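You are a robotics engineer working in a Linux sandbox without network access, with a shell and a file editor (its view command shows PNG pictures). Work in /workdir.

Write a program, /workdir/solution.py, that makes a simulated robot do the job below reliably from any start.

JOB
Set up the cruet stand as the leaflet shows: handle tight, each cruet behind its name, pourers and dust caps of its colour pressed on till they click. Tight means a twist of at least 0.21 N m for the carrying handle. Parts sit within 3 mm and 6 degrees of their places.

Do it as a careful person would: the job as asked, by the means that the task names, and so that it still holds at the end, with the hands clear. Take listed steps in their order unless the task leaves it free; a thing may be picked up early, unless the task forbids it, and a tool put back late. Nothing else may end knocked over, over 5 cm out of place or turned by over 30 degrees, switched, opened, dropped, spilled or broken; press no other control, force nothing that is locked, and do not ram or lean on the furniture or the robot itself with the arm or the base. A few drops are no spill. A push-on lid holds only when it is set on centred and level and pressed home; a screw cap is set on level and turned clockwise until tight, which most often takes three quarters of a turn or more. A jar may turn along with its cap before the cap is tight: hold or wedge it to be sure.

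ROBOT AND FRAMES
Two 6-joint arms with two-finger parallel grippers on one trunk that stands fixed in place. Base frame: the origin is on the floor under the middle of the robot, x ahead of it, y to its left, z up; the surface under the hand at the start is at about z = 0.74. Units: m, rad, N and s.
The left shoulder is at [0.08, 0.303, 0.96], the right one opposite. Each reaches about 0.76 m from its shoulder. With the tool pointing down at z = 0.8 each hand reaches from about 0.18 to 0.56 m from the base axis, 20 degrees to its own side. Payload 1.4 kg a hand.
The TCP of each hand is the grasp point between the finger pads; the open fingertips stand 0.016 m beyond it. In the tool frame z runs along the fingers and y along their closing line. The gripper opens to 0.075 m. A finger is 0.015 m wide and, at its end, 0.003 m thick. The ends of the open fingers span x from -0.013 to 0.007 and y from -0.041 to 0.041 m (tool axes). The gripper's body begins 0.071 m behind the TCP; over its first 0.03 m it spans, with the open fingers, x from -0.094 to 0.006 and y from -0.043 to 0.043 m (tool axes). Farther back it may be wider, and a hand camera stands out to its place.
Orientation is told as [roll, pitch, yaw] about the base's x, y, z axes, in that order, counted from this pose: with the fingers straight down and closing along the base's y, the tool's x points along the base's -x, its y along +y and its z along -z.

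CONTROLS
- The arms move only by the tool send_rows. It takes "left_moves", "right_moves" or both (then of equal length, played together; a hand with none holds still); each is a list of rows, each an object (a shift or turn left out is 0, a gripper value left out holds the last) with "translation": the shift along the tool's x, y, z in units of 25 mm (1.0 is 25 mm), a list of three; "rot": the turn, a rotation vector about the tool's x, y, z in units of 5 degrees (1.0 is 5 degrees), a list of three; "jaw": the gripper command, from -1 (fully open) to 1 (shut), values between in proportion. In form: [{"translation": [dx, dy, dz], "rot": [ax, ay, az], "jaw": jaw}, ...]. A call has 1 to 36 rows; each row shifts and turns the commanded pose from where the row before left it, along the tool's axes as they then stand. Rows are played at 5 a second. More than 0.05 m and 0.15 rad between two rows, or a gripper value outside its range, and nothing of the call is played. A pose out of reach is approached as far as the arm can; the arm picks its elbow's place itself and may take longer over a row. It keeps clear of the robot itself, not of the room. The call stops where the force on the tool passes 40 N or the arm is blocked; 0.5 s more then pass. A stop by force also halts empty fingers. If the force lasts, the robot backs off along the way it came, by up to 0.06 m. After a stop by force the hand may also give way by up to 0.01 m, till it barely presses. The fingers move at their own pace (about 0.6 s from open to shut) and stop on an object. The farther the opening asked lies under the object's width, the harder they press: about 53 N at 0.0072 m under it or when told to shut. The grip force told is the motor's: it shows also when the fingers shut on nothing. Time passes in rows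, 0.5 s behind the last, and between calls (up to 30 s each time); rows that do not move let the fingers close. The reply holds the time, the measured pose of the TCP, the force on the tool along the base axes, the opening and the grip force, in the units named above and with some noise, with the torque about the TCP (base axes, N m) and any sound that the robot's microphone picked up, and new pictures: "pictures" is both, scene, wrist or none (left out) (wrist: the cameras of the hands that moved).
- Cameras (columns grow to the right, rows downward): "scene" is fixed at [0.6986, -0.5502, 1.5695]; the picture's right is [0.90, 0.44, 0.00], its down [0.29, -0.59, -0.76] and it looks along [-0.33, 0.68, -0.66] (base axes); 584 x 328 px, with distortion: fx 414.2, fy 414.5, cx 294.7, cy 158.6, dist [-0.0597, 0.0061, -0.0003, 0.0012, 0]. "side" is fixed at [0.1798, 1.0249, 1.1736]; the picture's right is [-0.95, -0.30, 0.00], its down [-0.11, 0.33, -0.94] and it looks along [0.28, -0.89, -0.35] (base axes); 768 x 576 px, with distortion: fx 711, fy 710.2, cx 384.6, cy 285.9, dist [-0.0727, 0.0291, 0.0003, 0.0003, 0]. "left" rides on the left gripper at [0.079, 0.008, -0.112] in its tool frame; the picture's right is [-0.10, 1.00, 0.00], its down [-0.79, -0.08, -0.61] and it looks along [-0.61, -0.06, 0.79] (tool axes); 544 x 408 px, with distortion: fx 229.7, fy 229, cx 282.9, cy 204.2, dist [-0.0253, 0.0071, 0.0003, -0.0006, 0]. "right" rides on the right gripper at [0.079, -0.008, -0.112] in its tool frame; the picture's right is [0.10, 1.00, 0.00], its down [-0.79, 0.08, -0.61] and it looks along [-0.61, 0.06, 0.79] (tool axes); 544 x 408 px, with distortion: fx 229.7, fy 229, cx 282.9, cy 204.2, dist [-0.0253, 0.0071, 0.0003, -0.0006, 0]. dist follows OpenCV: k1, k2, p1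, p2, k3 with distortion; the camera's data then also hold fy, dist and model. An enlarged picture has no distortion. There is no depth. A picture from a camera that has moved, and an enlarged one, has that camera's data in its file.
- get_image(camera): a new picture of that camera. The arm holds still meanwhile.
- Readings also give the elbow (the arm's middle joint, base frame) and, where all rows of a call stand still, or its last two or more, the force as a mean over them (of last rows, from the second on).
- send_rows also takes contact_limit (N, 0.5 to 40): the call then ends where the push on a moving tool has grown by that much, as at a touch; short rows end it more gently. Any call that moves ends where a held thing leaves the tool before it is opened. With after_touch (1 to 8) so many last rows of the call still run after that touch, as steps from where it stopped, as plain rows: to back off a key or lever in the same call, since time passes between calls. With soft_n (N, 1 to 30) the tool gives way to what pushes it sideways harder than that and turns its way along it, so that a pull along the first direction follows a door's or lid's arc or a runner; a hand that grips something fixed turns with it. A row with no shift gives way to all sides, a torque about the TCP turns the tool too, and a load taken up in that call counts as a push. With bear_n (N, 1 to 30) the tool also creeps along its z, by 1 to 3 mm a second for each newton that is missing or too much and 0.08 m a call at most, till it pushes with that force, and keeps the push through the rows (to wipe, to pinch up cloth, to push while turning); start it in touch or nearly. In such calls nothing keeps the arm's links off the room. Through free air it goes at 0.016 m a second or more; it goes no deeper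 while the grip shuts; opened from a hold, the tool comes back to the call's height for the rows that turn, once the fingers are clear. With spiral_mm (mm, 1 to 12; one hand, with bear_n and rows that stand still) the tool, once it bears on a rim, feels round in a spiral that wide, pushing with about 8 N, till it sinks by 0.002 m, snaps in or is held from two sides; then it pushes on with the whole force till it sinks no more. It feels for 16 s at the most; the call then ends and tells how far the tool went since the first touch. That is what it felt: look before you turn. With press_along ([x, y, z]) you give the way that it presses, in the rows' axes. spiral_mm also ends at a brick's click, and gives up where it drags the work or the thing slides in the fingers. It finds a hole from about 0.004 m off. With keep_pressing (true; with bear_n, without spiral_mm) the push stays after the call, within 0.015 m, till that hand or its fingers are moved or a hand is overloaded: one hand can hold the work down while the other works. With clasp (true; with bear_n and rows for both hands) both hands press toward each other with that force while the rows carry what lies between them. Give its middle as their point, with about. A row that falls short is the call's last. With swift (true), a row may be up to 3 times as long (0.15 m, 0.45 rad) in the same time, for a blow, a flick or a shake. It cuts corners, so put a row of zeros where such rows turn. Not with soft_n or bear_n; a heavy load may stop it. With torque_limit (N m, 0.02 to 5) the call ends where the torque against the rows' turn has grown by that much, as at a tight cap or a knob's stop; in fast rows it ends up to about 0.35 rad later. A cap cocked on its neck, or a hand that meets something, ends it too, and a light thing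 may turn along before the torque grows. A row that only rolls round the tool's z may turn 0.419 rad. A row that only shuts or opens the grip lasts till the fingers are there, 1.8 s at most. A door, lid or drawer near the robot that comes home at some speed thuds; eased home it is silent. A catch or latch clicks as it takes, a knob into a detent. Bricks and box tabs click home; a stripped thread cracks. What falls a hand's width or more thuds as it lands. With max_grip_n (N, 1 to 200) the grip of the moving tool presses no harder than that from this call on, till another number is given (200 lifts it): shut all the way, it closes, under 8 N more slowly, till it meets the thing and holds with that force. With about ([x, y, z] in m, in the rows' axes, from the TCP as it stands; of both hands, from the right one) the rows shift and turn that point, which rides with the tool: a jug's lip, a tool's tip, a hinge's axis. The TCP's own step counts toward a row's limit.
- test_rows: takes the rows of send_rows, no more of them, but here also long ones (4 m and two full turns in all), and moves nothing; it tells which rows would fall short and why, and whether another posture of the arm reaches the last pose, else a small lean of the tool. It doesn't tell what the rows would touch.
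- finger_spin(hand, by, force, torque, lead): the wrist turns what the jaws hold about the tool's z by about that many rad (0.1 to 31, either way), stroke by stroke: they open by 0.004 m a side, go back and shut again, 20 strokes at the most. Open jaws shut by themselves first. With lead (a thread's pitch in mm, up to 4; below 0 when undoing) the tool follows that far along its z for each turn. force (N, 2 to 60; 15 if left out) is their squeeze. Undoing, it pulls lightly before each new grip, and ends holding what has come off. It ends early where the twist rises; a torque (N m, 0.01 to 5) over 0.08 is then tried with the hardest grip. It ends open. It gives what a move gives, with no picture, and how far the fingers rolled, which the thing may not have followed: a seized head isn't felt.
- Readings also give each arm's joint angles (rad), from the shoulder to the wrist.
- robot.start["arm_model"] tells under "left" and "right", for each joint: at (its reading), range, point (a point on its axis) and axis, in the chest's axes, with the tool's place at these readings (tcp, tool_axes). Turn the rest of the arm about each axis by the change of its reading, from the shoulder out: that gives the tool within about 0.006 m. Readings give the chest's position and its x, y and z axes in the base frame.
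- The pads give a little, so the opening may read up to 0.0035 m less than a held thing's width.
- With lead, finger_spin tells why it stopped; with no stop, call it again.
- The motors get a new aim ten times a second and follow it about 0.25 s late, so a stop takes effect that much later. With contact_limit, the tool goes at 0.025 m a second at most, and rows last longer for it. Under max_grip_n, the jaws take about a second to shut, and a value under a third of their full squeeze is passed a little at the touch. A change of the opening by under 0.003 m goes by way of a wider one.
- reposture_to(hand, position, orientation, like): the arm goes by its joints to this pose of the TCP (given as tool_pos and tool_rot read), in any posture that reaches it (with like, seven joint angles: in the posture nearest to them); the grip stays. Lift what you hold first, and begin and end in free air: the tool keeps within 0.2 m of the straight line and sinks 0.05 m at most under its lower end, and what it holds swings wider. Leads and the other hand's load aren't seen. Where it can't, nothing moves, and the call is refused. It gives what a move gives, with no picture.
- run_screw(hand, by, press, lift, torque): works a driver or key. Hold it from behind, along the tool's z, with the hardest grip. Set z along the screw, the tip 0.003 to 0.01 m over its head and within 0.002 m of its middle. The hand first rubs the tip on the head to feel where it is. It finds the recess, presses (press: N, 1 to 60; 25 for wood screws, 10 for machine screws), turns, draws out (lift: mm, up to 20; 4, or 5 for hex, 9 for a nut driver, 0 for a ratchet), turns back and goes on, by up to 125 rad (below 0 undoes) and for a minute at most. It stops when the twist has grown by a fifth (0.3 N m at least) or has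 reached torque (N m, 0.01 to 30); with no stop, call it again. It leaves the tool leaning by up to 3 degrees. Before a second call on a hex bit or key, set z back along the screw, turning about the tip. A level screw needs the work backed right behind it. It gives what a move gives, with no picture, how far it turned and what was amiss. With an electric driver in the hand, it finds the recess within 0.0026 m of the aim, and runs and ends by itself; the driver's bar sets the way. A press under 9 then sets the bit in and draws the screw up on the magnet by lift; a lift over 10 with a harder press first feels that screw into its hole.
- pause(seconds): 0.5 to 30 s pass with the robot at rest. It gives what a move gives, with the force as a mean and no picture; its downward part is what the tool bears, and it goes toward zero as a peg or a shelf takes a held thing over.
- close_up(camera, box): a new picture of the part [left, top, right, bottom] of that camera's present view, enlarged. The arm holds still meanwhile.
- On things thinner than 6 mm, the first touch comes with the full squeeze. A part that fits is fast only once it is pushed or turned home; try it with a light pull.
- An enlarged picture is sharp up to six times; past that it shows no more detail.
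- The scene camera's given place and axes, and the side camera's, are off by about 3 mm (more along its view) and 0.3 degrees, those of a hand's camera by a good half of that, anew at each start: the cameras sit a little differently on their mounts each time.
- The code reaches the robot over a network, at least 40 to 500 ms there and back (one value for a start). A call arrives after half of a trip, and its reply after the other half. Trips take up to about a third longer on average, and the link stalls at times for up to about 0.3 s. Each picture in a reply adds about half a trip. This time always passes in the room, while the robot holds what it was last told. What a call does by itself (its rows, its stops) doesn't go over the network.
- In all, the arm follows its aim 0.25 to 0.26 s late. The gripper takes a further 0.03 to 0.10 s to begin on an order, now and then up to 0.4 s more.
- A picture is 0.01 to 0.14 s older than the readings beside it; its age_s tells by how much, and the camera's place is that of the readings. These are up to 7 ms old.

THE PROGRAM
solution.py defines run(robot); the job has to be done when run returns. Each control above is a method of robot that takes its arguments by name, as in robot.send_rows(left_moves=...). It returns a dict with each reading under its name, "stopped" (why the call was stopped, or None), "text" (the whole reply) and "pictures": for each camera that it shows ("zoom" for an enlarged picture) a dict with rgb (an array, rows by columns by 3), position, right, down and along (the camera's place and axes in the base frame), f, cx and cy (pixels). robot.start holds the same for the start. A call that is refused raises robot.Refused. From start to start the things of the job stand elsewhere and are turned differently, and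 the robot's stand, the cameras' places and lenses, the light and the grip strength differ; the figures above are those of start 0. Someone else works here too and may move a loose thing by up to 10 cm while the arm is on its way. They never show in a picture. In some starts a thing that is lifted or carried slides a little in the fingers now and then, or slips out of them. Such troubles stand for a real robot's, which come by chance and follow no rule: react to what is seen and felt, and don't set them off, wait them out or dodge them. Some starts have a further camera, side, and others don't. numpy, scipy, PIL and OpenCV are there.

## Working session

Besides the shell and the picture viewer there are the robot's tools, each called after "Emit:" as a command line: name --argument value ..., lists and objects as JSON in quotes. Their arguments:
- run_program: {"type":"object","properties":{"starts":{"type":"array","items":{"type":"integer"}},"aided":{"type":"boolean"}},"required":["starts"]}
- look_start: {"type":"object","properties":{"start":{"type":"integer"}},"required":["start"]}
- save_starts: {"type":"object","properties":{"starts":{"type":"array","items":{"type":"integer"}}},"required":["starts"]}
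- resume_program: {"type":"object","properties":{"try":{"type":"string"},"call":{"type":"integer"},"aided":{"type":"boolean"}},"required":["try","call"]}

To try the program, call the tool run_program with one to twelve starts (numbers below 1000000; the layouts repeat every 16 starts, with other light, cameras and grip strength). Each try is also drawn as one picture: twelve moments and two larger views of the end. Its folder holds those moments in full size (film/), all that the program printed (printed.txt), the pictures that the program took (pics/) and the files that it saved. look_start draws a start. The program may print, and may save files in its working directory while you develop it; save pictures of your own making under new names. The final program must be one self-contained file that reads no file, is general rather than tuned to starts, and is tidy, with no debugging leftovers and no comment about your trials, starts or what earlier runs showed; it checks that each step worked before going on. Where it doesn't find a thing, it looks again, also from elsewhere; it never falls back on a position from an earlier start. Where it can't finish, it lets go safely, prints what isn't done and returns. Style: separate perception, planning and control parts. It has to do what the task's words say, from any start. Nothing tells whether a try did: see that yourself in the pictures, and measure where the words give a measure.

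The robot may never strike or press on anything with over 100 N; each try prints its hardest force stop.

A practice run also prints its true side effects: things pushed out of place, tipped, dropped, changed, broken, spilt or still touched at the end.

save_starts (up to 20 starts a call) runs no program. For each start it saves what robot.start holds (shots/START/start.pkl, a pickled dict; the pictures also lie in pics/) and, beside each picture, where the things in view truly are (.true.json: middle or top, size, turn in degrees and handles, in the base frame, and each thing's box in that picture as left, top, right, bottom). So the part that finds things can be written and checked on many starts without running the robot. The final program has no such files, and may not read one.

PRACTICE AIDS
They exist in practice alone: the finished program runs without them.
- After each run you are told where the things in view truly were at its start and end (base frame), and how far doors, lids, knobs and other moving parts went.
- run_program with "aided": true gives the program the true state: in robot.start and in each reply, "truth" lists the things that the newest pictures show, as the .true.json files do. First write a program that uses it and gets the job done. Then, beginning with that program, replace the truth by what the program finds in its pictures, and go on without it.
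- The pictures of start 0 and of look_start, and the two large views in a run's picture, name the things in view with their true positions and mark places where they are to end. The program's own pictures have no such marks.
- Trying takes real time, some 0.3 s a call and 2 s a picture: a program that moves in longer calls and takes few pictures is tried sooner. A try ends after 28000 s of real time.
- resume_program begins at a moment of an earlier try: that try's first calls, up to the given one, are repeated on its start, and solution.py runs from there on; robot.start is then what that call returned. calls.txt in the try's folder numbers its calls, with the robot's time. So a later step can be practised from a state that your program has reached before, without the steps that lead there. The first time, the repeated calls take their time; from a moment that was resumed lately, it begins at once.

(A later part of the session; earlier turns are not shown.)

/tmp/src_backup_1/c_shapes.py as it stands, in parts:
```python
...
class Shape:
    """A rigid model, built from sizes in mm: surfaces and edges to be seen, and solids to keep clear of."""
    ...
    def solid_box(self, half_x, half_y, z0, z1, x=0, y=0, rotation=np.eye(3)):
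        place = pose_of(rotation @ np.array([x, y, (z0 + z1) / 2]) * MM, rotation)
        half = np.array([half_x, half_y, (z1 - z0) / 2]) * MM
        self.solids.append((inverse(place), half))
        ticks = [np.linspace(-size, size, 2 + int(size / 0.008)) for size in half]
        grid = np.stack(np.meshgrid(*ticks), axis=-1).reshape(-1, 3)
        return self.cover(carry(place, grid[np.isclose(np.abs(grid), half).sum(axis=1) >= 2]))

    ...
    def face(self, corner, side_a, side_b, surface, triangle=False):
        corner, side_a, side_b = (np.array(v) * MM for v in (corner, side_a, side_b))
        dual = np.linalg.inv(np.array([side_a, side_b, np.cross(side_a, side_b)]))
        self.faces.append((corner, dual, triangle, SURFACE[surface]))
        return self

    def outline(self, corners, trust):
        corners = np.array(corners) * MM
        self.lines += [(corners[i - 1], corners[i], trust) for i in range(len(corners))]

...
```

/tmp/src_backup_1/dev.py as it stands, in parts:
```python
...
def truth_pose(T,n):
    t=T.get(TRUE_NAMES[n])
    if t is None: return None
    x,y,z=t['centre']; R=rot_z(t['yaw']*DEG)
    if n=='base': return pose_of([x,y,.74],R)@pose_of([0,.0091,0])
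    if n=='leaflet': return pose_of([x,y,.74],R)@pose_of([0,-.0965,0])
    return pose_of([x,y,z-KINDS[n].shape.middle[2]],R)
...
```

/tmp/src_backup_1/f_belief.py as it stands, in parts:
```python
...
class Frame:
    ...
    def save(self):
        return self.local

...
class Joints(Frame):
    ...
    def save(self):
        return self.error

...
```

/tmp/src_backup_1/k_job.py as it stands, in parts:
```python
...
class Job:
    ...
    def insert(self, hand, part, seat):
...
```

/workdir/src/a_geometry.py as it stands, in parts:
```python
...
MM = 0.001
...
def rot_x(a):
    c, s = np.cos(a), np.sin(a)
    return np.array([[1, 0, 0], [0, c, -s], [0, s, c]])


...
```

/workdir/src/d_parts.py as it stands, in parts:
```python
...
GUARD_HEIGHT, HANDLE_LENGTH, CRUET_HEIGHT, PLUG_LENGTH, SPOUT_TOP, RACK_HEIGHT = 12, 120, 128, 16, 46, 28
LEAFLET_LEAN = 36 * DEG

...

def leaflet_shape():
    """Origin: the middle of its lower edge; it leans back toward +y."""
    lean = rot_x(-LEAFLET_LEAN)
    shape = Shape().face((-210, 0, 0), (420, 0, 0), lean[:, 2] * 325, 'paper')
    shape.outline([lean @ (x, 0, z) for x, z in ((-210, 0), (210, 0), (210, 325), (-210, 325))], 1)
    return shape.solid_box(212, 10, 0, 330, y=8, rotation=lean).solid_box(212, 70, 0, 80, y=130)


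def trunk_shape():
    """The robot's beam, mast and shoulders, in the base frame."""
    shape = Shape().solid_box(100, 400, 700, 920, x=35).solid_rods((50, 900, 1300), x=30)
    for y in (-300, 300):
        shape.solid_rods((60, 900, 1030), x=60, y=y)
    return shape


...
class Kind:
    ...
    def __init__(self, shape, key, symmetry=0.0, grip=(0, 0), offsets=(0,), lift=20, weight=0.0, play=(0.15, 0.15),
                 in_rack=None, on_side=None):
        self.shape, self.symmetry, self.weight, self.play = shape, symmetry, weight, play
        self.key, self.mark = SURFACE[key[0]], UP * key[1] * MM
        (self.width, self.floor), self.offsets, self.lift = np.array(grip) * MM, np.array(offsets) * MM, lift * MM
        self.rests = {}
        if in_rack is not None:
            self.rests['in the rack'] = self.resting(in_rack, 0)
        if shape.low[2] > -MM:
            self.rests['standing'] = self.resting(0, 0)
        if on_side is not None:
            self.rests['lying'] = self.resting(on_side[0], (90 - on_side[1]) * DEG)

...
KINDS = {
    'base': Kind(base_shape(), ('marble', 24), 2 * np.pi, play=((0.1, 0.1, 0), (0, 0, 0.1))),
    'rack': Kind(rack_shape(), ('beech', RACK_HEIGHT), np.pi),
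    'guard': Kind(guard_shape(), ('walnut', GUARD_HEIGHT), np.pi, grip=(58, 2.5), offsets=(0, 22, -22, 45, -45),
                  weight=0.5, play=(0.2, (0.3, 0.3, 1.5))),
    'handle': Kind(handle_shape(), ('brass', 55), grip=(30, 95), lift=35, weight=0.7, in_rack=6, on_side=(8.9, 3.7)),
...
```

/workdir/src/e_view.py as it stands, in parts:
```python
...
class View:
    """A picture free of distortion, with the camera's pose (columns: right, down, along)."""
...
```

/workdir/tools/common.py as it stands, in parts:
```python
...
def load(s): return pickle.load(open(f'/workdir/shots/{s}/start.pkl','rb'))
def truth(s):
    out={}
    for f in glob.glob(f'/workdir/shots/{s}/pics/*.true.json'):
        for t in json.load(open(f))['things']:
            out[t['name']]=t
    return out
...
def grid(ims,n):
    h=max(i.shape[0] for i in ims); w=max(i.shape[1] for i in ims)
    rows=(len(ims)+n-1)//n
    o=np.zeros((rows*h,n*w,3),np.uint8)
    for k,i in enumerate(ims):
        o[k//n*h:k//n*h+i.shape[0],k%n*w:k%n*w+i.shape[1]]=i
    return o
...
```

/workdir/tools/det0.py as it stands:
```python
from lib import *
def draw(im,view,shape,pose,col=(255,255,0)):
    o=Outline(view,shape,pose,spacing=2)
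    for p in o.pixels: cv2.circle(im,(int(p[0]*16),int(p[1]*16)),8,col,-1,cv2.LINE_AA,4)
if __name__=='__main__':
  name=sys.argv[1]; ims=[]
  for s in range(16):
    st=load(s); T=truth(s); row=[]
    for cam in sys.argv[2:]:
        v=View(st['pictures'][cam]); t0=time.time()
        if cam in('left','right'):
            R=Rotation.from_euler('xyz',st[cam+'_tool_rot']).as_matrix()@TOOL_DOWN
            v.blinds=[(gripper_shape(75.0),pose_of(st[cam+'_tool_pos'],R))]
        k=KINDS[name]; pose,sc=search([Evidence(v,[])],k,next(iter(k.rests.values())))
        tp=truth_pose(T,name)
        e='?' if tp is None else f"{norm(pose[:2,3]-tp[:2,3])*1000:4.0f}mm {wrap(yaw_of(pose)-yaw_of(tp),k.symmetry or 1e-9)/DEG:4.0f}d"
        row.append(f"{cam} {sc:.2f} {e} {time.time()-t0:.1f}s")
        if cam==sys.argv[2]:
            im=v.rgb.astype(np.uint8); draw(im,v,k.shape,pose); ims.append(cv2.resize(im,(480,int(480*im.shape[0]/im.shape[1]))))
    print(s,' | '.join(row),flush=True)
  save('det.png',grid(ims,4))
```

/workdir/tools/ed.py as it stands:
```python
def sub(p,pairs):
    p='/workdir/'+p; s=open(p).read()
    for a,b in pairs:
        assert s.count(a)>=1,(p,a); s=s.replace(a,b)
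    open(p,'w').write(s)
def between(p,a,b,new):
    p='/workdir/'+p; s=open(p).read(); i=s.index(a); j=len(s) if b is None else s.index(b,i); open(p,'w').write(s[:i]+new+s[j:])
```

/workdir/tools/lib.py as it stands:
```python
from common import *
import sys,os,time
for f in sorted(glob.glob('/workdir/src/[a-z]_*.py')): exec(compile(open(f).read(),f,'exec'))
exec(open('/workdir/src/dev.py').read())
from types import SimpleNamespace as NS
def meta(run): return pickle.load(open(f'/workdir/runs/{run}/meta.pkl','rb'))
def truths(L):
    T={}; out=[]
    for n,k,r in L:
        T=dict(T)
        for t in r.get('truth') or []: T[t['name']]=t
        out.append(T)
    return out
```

View /workdir/v/det.png

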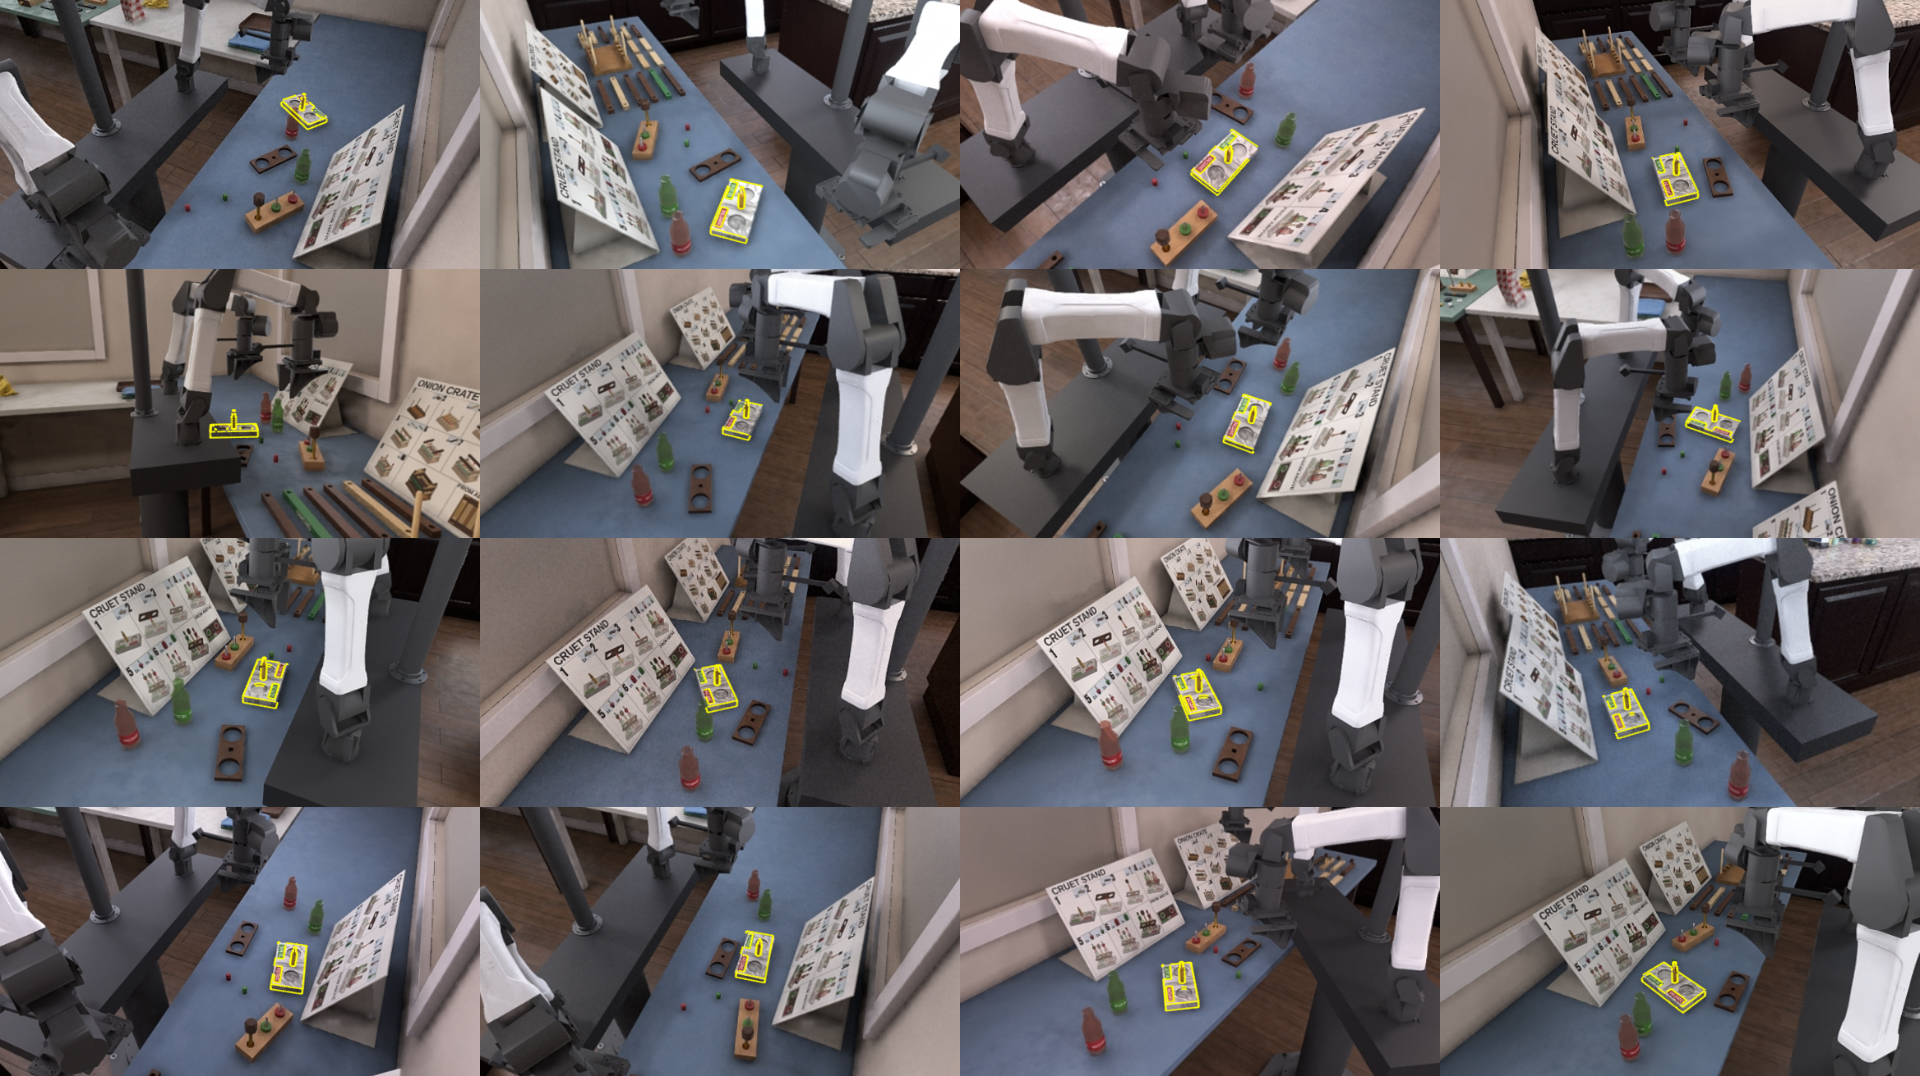

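```bash
cd /workdir/tools && cat > l4.py <<'E'
from det0 import *
ims=[]
for s,cam in ((2,'scene'),(3,'scene'),(6,'side'),(8,'scene'),(9,'side'),(11,'scene')):
    st=load(s); T=truth(s); v=View(st['pictures'][cam]); im=v.rgb.astype(np.uint8)
    draw(im,v,KINDS['leaflet'].shape,truth_pose(T,'leaflet')); ims.append(cv2.resize(im,(640,int(640*im.shape[0]/im.shape[1]))))
    print(T['leaflet'])
save('det.png',grid(ims,3))
E
python l4.py | cut -c1-200
```

```text
{'name': 'leaflet', 'centre': [0.642, 0.117, 0.873], 'size': [0.42, 0.193, 0.265], 'yaw': -93.0, 'tilt': 0, 'foot_top_z': [0.74, 1.005], 'box': [170, 205, 398, 360]}
{'name': 'leaflet', 'centre': [0.717, -0.096, 0.873], 'size': [0.42, 0.193, 0.265], 'yaw': -92.0, 'tilt': 0, 'foot_top_z': [0.74, 1.005], 'box': [101, 248, 316, 418]}
{'name': 'leaflet', 'centre': [0.619, 0.13, 0.873], 'size': [0.42, 0.193, 0.265], 'yaw': -90.0, 'tilt': 0, 'foot_top_z': [0.74, 1.005], 'box': [105, 196, 352, 403]}
{'name': 'leaflet', 'centre': [0.6, 0.07, 0.873], 'size': [0.42, 0.193, 0.265], 'yaw': -93.0, 'tilt': 0, 'foot_top_z': [0.74, 1.005], 'box': [156, 219, 414, 407]}
{'name': 'leaflet', 'centre': [0.66, 0.149, 0.873], 'size': [0.42, 0.193, 0.265], 'yaw': -95.0, 'tilt': 0, 'foot_top_z': [0.74, 1.005], 'box': [240, 221, 467, 383]}
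{'name': 'leaflet', 'centre': [0.662, -0.018, 0.873], 'size': [0.42, 0.193, 0.265], 'yaw': -93.0, 'tilt': 0, 'foot_top_z': [0.74, 1.005], 'box': [-2, 225, 285, 418]}
```

View /workdir/v/det.png

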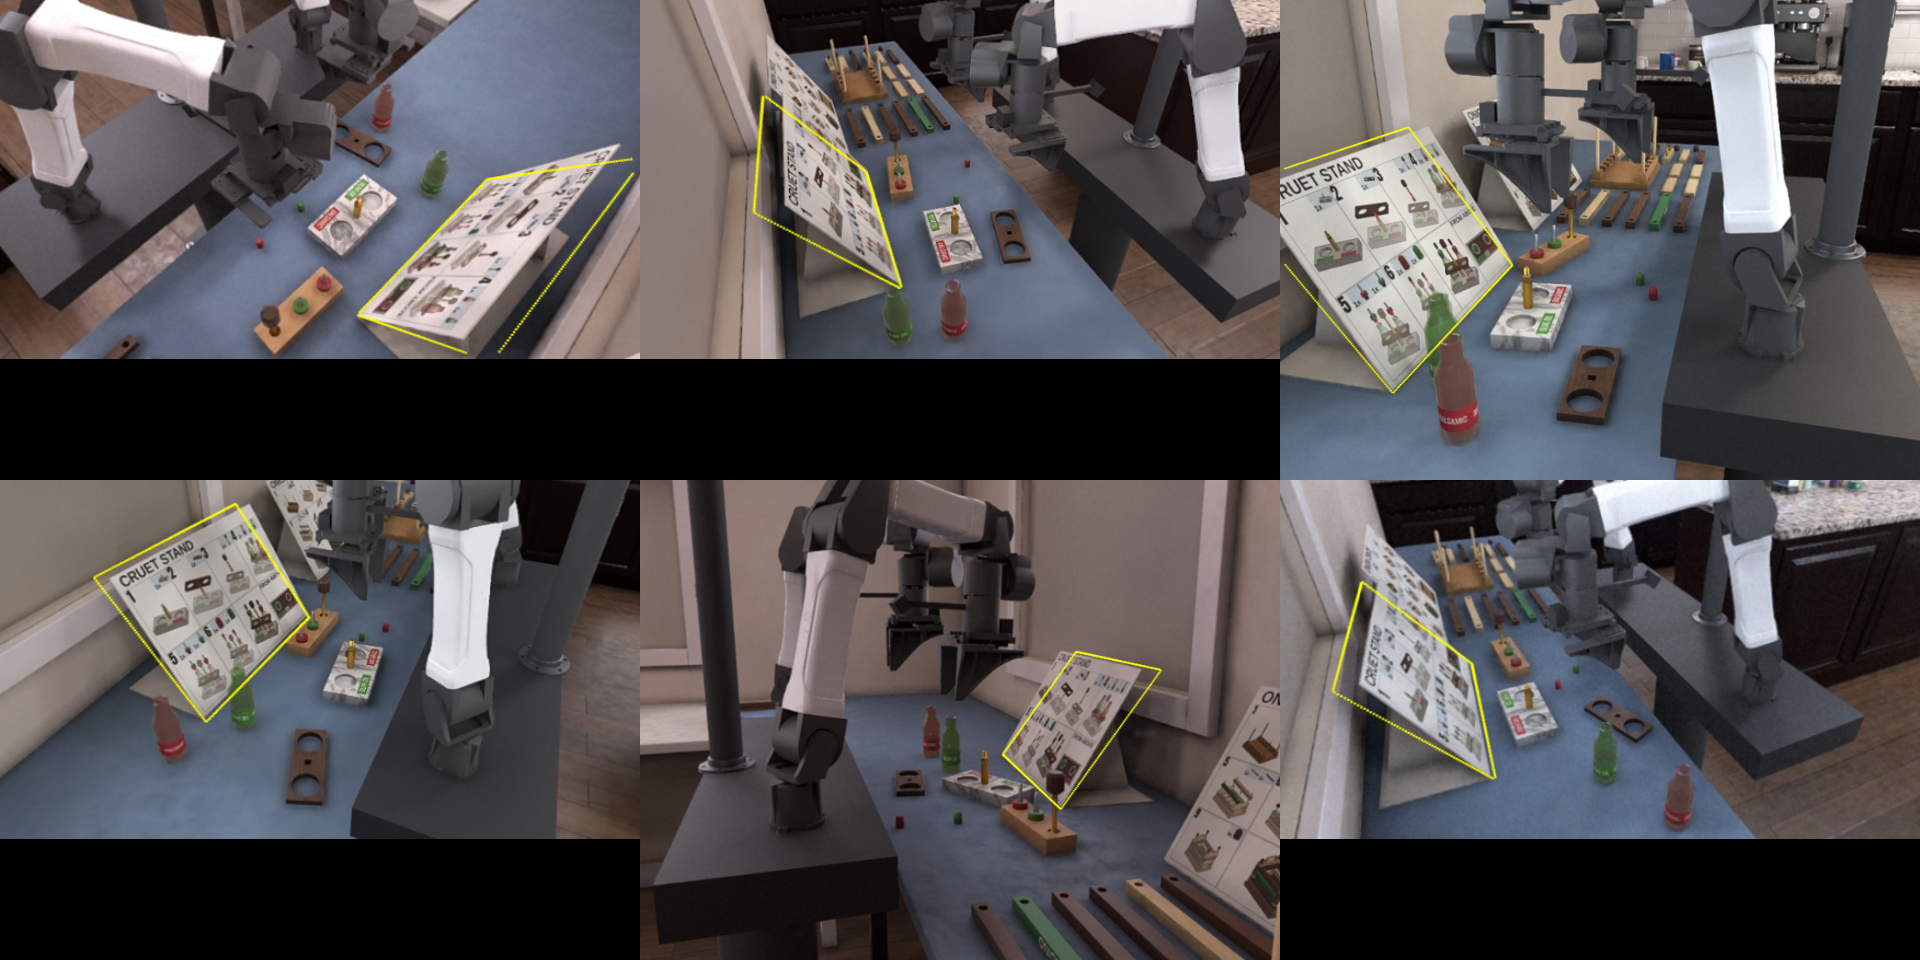

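```bash
cd /workdir && python - <<'E'
import sys; sys.path.insert(0,'tools')
from ed import *
between('src/d_parts.py',"def leaflet_shape","def trunk_shape",'''def leaflet_shape():
    """Origin: the middle of its lower edge. It leans back toward +y, on a strut and a foot."""
    lean = rot_x(-LEAFLET_LEAN)
    shape = Shape().face((-210, 0, 0), (420, 0, 0), lean[:, 2] * 299, 'paper')
    shape.outline([lean @ (x, 0, z) for x, z in ((-210, 0), (210, 0), (210, 299), (-210, 299))], 1)
    shape.face((-210, 2, 0), (420, 0, 0), (0, 190, 0), 'marble side')
    shape.face((-210, 150, 0), (420, 0, 0), lean[:, 2] * 200 - (0, 148, 0), 'marble side')
    return shape.solid_box(212, 9, 0, 302, y=6, rotation=lean).solid_box(212, 55, 0, 130, y=135)


''')
sub('src/d_parts.py',[("LEAFLET_LEAN = 36","LEAFLET_LEAN = 28"),("if shape.low[2] > -MM:","if shape.low[2] > -10 * MM:")])
E
cd tools; python l4.py >/dev/null; cp ../v/det.png ../v/det1.png; python det0.py leaflet scene left right
```

```text
0 scene 0.49 ? 0.5s | left 0.36 ? 0.6s | right 0.35 ? 0.4s
1 scene 0.53 ? 0.6s | left 0.37 ? 0.4s | right 0.39 ? 0.4s
2 scene 0.64    4mm   -0d 0.5s | left 0.38  681mm   63d 0.6s | right 0.32  766mm   53d 0.5s
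3 scene 0.51  191mm -173d 0.6s | left 0.35  539mm   29d 0.5s | right 0.31  729mm  -40d 0.5s
4 scene 0.25  519mm  -36d 0.9s | left 0.38  799mm   34d 0.5s | right 0.39  113mm  -45d 0.5s
5 scene 0.52 ? 0.6s | left 0.27 ? 0.5s | right 0.30 ? 0.4s
6 scene 0.56    4mm    0d 0.5s | left 0.35  672mm   48d 0.5s | right 0.32  661mm  135d 0.5s
7 scene 0.49   10mm   -0d 0.6s | left 0.45  573mm   36d 0.5s | right 0.39  863mm   46d 0.5s
8 scene 0.47   11mm   -0d 0.8s | left 0.28  733mm -142d 0.6s | right 0.42  385mm  -50d 0.5s
9 scene 0.50   13mm    3d 0.7s | left 0.31  788mm -143d 0.4s | right 0.35  847mm   52d 0.5s
10 scene 0.49 ? 0.8s | left 0.45 ? 0.6s | right 0.26 ? 0.5s
11 scene 0.55    6mm   -5d 0.6s | left 0.42  555mm   45d 0.5s | right 0.33  687mm   50d 0.5s
12 scene 0.62 ? 0.5s | left 0.45 ? 0.5s | right 0.40 ? 0.4s
13 scene 0.52 ? 0.5s | left 0.52 ? 0.5s | right 0.31 ? 0.4s
14 scene 0.47  549mm   -2d 0.6s | left 0.39  313mm   72d 0.6s | right 0.40  230mm   87d 0.3s
15 scene 0.51 ? 0.5s | left 0.29 ? 0.5s | right 0.31 ? 0.4s
```

View /workdir/v/det.png

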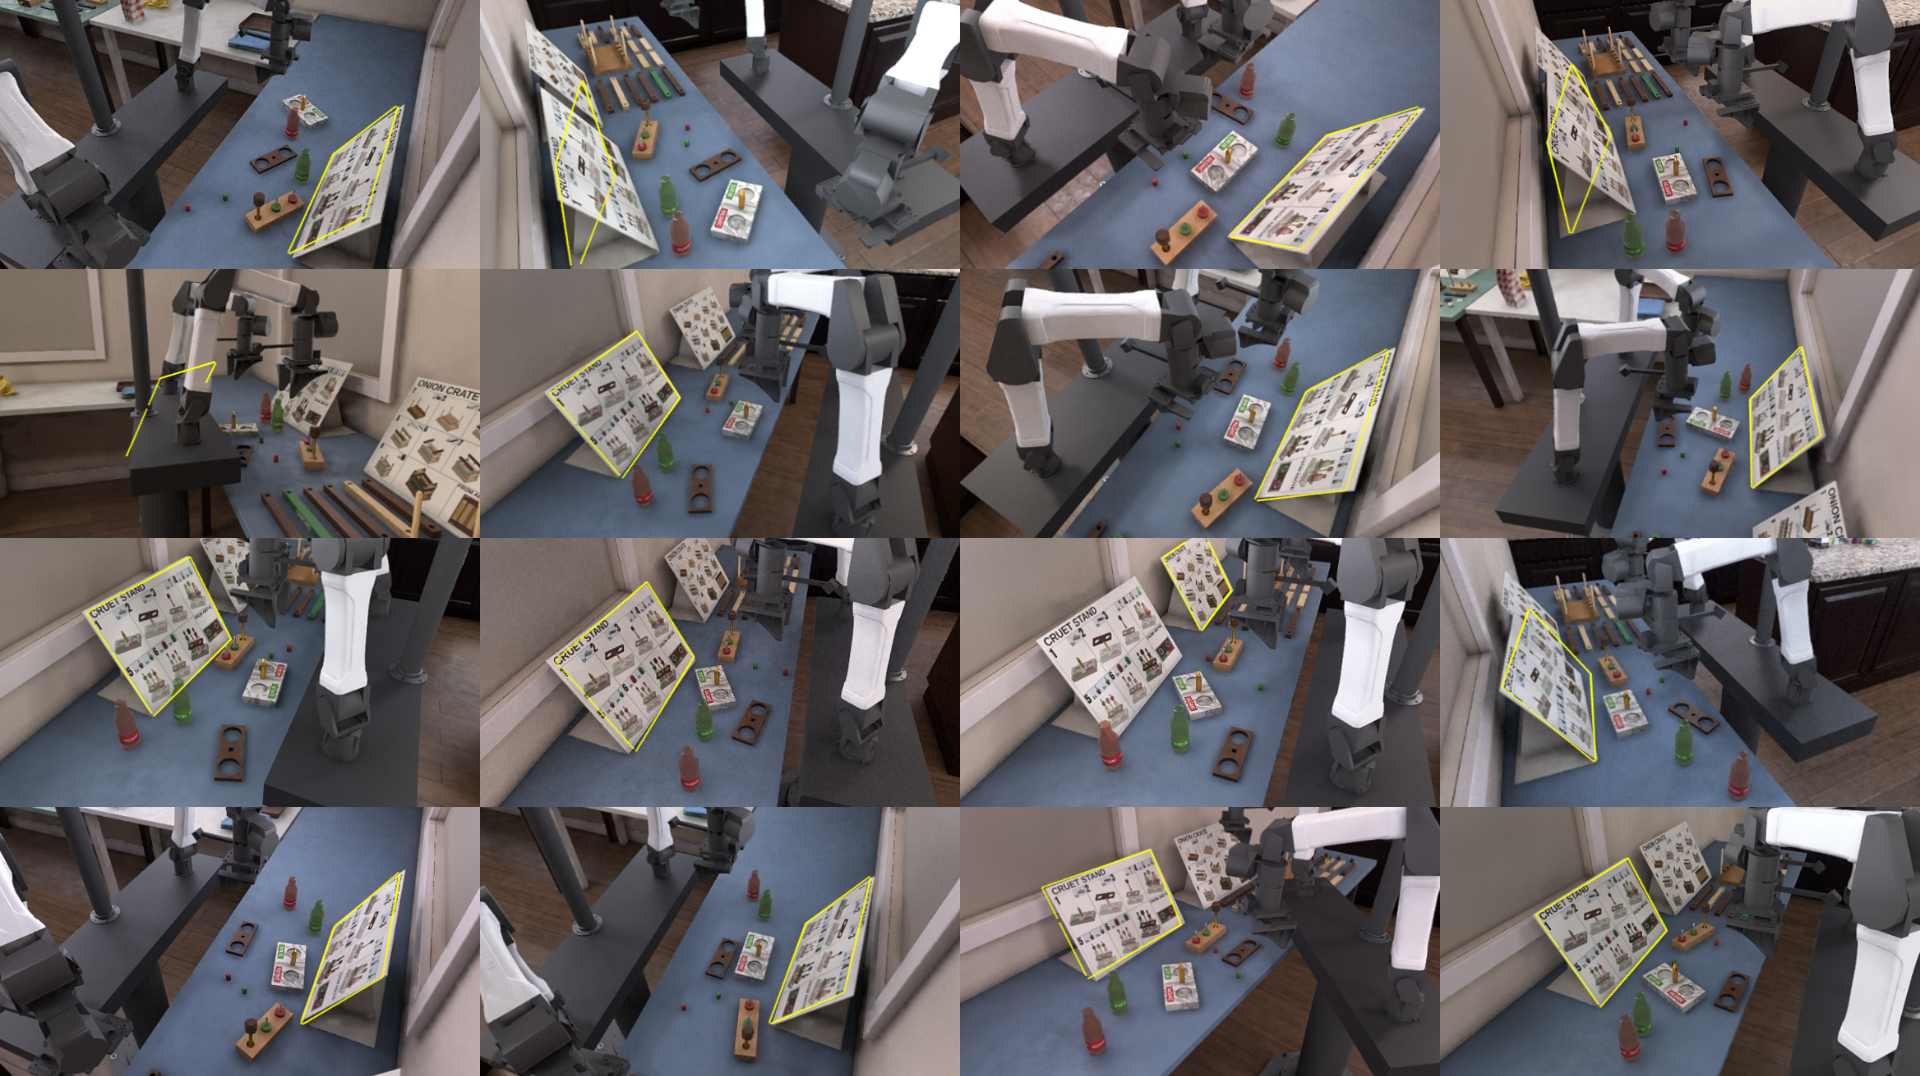

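```bash
cd /workdir && grep -E "STOP|fine|still|^\[[0-9]+\] open |repost" runs/009_start6/dbg.txt | sed -E 's/\[[^]]*\] \[([^]]*)\] \| handle/| /' | cut -c1-230 | head -24; grep -E "=====" runs/009_start6/dbg.txt; tail -3 runs/009_start6/calls.txt | cut -c1-200; grep -c . runs/009_start6/calls.txt; grep "turn " runs/009_start3/dbg.txt | cut -c1-24 | awk 'NR%6==0' | tr '\n' ';'
```

```text
[207] STOP the left arm was stopped: stopped in row 5 (left hand): the torque grew by the amount asked; the commanded pose is now the measured one time_s: 365.4 ; left_tool_pos: [0.4107, 0.1187, 0.9342] ; left_tool_rot: [-0.051, -
[208] still [-0.26  0.18 -0.21  0.06  0.14  0.22] | handle [0.416, 0.119, 0.882] -31.0 t0 base [0.407, 0.118] -84.0 guard -84.0 M [0.03, -0.13, 0.03] F [-1.0, 0.6, -0.7] w 0.0286 
[209] open [-0.26  0.18 -0.21  0.06  0.14  0.22] | handle [0.416, 0.119, 0.882] -31.0 t0 base [0.407, 0.118] -84.0 guard -84.0 M [0.03, -0.01, -0.02] F [-0.6, 0.2, 0.2] w 0.0426 
[210] repostured [-0.91  0.13 -0.57  0.53  0.49  0.77] | handle [0.416, 0.119, 0.882] -31.0 t0 base [0.407, 0.118] -84.0 guard -84.0 M [0.01, -0.02, 0.01] F [-0.4, -0.1, 0.1] w 0.0426 
[220] fine 2 1.9 |  [0.414, 0.118, 0.882] -33.0 t0 base [0.405, 0.117] -85.0 guard -86.0 M [0.57, 0.25, 0.05] F [0.9, -1.6, 2.1] w 0.0286 
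[221] fine 4 3.4 |  [0.414, 0.118, 0.882] -34.0 t0 base [0.405, 0.117] -86.0 guard -86.0 M [0.24, 0.2, 0.27] F [1.5, -3.1, 4.3] w 0.0286 
[222] fine 6 5.3 |  [0.413, 0.117, 0.882] -36.0 t0 base [0.404, 0.117] -86.0 guard -86.0 M [0.44, 0.12, 0.31] F [1.0, -5.5, 3.7] w 0.0286 
[223] fine 8 7.0 |  [0.413, 0.117, 0.882] -37.0 t0 base [0.404, 0.117] -86.0 guard -87.0 M [0.27, 0.22, 0.37] F [2.4, -3.5, 3.6] w 0.0286 
[224] fine 10 9.0 |  [0.412, 0.117, 0.882] -39.0 t0 base [0.403, 0.117] -87.0 guard -87.0 M [0.28, 0.04, 0.37] F [1.5, -4.3, 3.8] w 0.0286 
[225] fine 12 10.7 |  [0.411, 0.117, 0.882] -41.0 t0 base [0.402, 0.117] -88.0 guard -88.0 M [0.19, -0.18, 0.36] F [-2.3, -2.0, 1.6] w 0.0286 
[226] fine 14 12.6 |  [0.411, 0.117, 0.882] -42.0 t0 base [0.402, 0.117] -88.0 guard -88.0 M [0.23, -0.01, 0.46] F [-0.3, -3.5, 3.5] w 0.0286 
[227] fine 16 14.1 |  [0.411, 0.117, 0.882] -44.0 t0 base [0.402, 0.117] -88.0 guard -88.0 M [0.08, 0.1, 0.51] F [-1.2, -3.6, 3.1] w 0.0286 
[228] fine 18 16.1 |  [0.41, 0.117, 0.882] -46.0 t0 base [0.401, 0.117] -89.0 guard -89.0 M [0.14, 0.03, 0.57] F [-0.2, -3.8, 2.8] w 0.0286 
[229] fine 20 18.0 |  [0.41, 0.118, 0.882] -47.0 t0 base [0.401, 0.118] -90.0 guard -90.0 M [0.04, -0.06, 0.56] F [-0.6, -3.0, 4.2] w 0.0286 
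[230] fine 22 20.2 |  [0.409, 0.118, 0.882] -49.0 t0 base [0.4, 0.118] -91.0 guard -91.0 M [0.15, -0.1, 0.62] F [-2.4, -2.5, 2.8] w 0.0286 
[231] fine 24 21.9 |  [0.408, 0.118, 0.882] -51.0 t0 base [0.399, 0.118] -92.0 guard -92.0 M [0.03, -0.05, 0.57] F [-0.7, -4.1, 4.7] w 0.0286 
[232] fine 26 23.8 |  [0.408, 0.119, 0.882] -52.0 t0 base [0.399, 0.119] -93.0 guard -93.0 M [0.12, 0.04, 0.62] F [0.0, -3.7, 4.2] w 0.0286 
[233] fine 28 26.2 |  [0.407, 0.12, 0.882] -55.0 t0 base [0.398, 0.12] -95.0 guard -95.0 M [0.14, -0.07, 0.58] F [-1.9, -3.3, 4.8] w 0.0286 
[234] fine 30 28.1 |  [0.407, 0.12, 0.882] -56.0 t0 base [0.397, 0.121] -96.0 guard -96.0 M [0.05, -0.06, 0.55] F [-1.7, -3.1, 4.1] w 0.0286 
[235] fine 32 29.6 |  [0.407, 0.121, 0.882] -58.0 t0 base [0.398, 0.122] -97.0 guard -98.0 M [0.18, -0.05, 0.6] F [0.0, -4.6, 4.4] w 0.0286 
[14] ===== guard left tilt 0.00
[22] ===== guard left tilt 0.15
[57] ===== handle left tilt 0.60
[240] ===== green cruet left tilt 0.60
[290] ===== red cruet left tilt 0.15
336 553.8 s send_rows
337 554.0 s close_up
338 554.9 s close_up
338
[104] turn 135 h 0.3 [ 4;[116] turn 270 h -1.0 [ ;[135] turn 405 h -3.6 [ ;[148] turn 540 h -4.5 [ ;[166] turn 675 h -5.7 [ ;[178] turn 810 h -4.8 [ ;[195] turn 945 h -5.2 [ ;[208] turn 1080 h -4.8 [;
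```

```bash
cd /workdir && for r in 009_start3 009_start6; do grep "turn " runs/$r/dbg.txt | sed -E 's/.*M \[[^,]*, [^,]*, ([^]]*)\].*/\1/' | tr '\n' ' '; echo; done; grep "turn " runs/009_start3/dbg.txt | sed -E 's/^(.{22}).*handle (\[[^]]*\] [^ ]*).*base (\[[^]]*\] [^ ]*).*/\1 \2 \3/' | awk 'NR%4==0'
```

```text
0.05 0.05 0.07 0.07 0.09 0.05 0.04 0.04 0.12 0.03 0.06 0.04 0.04 0.03 0.06 0.08 0.09 0.11 0.13 0.03 0.09 0.09 0.07 0.09 0.04 0.1 0.11 0.05 0.02 0.05 0.05 0.08 0.06 0.11 0.02 0.06 0.11 0.04 0.01 0.05 0.02 0.06 0.08 0.08 0.05 0.04 0.08 0.04 
0.05 0.03 0.12 0.08 0.11 0.06 0.09 0.08 0.13 0.08 0.09 0.06 0.04 0.05 0.03 0.09 0.08 0.1 0.02 0.06 0.1 0.09 0.08 0.05 0.1 0.09 0.1 0.05 0.04 0.03 0.07 0.06 0.12 0.06 0.06 0.06 0.06 0.09 0.09 0.08 0.09 0.07 0.05 0.05 0.09 0.11 0.02 0.0 0.05 0.1 0.07 0.07 0.04 0.0 0.04 0.09 0.07 0.11 0.03 0.09 0.1 0.12 -0.04 
[96] turn 90 h 0.8 [ 1 [0.482, 0.037, 0.887] -34.0 [0.491, 0.035] 83.0
[106] turn 180 h 0.0 [ [0.482, 0.037, 0.886] -125.0 [0.491, 0.035] 83.0
[116] turn 270 h -1.0  [0.482, 0.037, 0.886] 146.0 [0.491, 0.035] 83.0
[126] turn 360 h -3.6  [0.482, 0.036, 0.886] 56.0 [0.491, 0.035] 83.0
[137] turn 450 h -4.2  [0.482, 0.036, 0.885] -33.0 [0.491, 0.035] 83.0
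[148] turn 540 h -4.5  [0.482, 0.036, 0.885] -123.0 [0.491, 0.035] 83.0
[158] turn 630 h -4.9  [0.482, 0.036, 0.885] 148.0 [0.491, 0.035] 83.0
[168] turn 720 h -5.7  [0.482, 0.036, 0.884] 59.0 [0.491, 0.035] 83.0
[178] turn 810 h -4.8  [0.482, 0.036, 0.884] -31.0 [0.491, 0.035] 83.0
[188] turn 900 h -4.8  [0.482, 0.037, 0.884] -120.0 [0.491, 0.035] 83.0
[197] turn 990 h -5.3  [0.482, 0.037, 0.884] 149.0 [0.491, 0.035] 83.0
[208] turn 1080 h -4.8 [0.482, 0.037, 0.883] 59.0 [0.491, 0.035] 83.0
```

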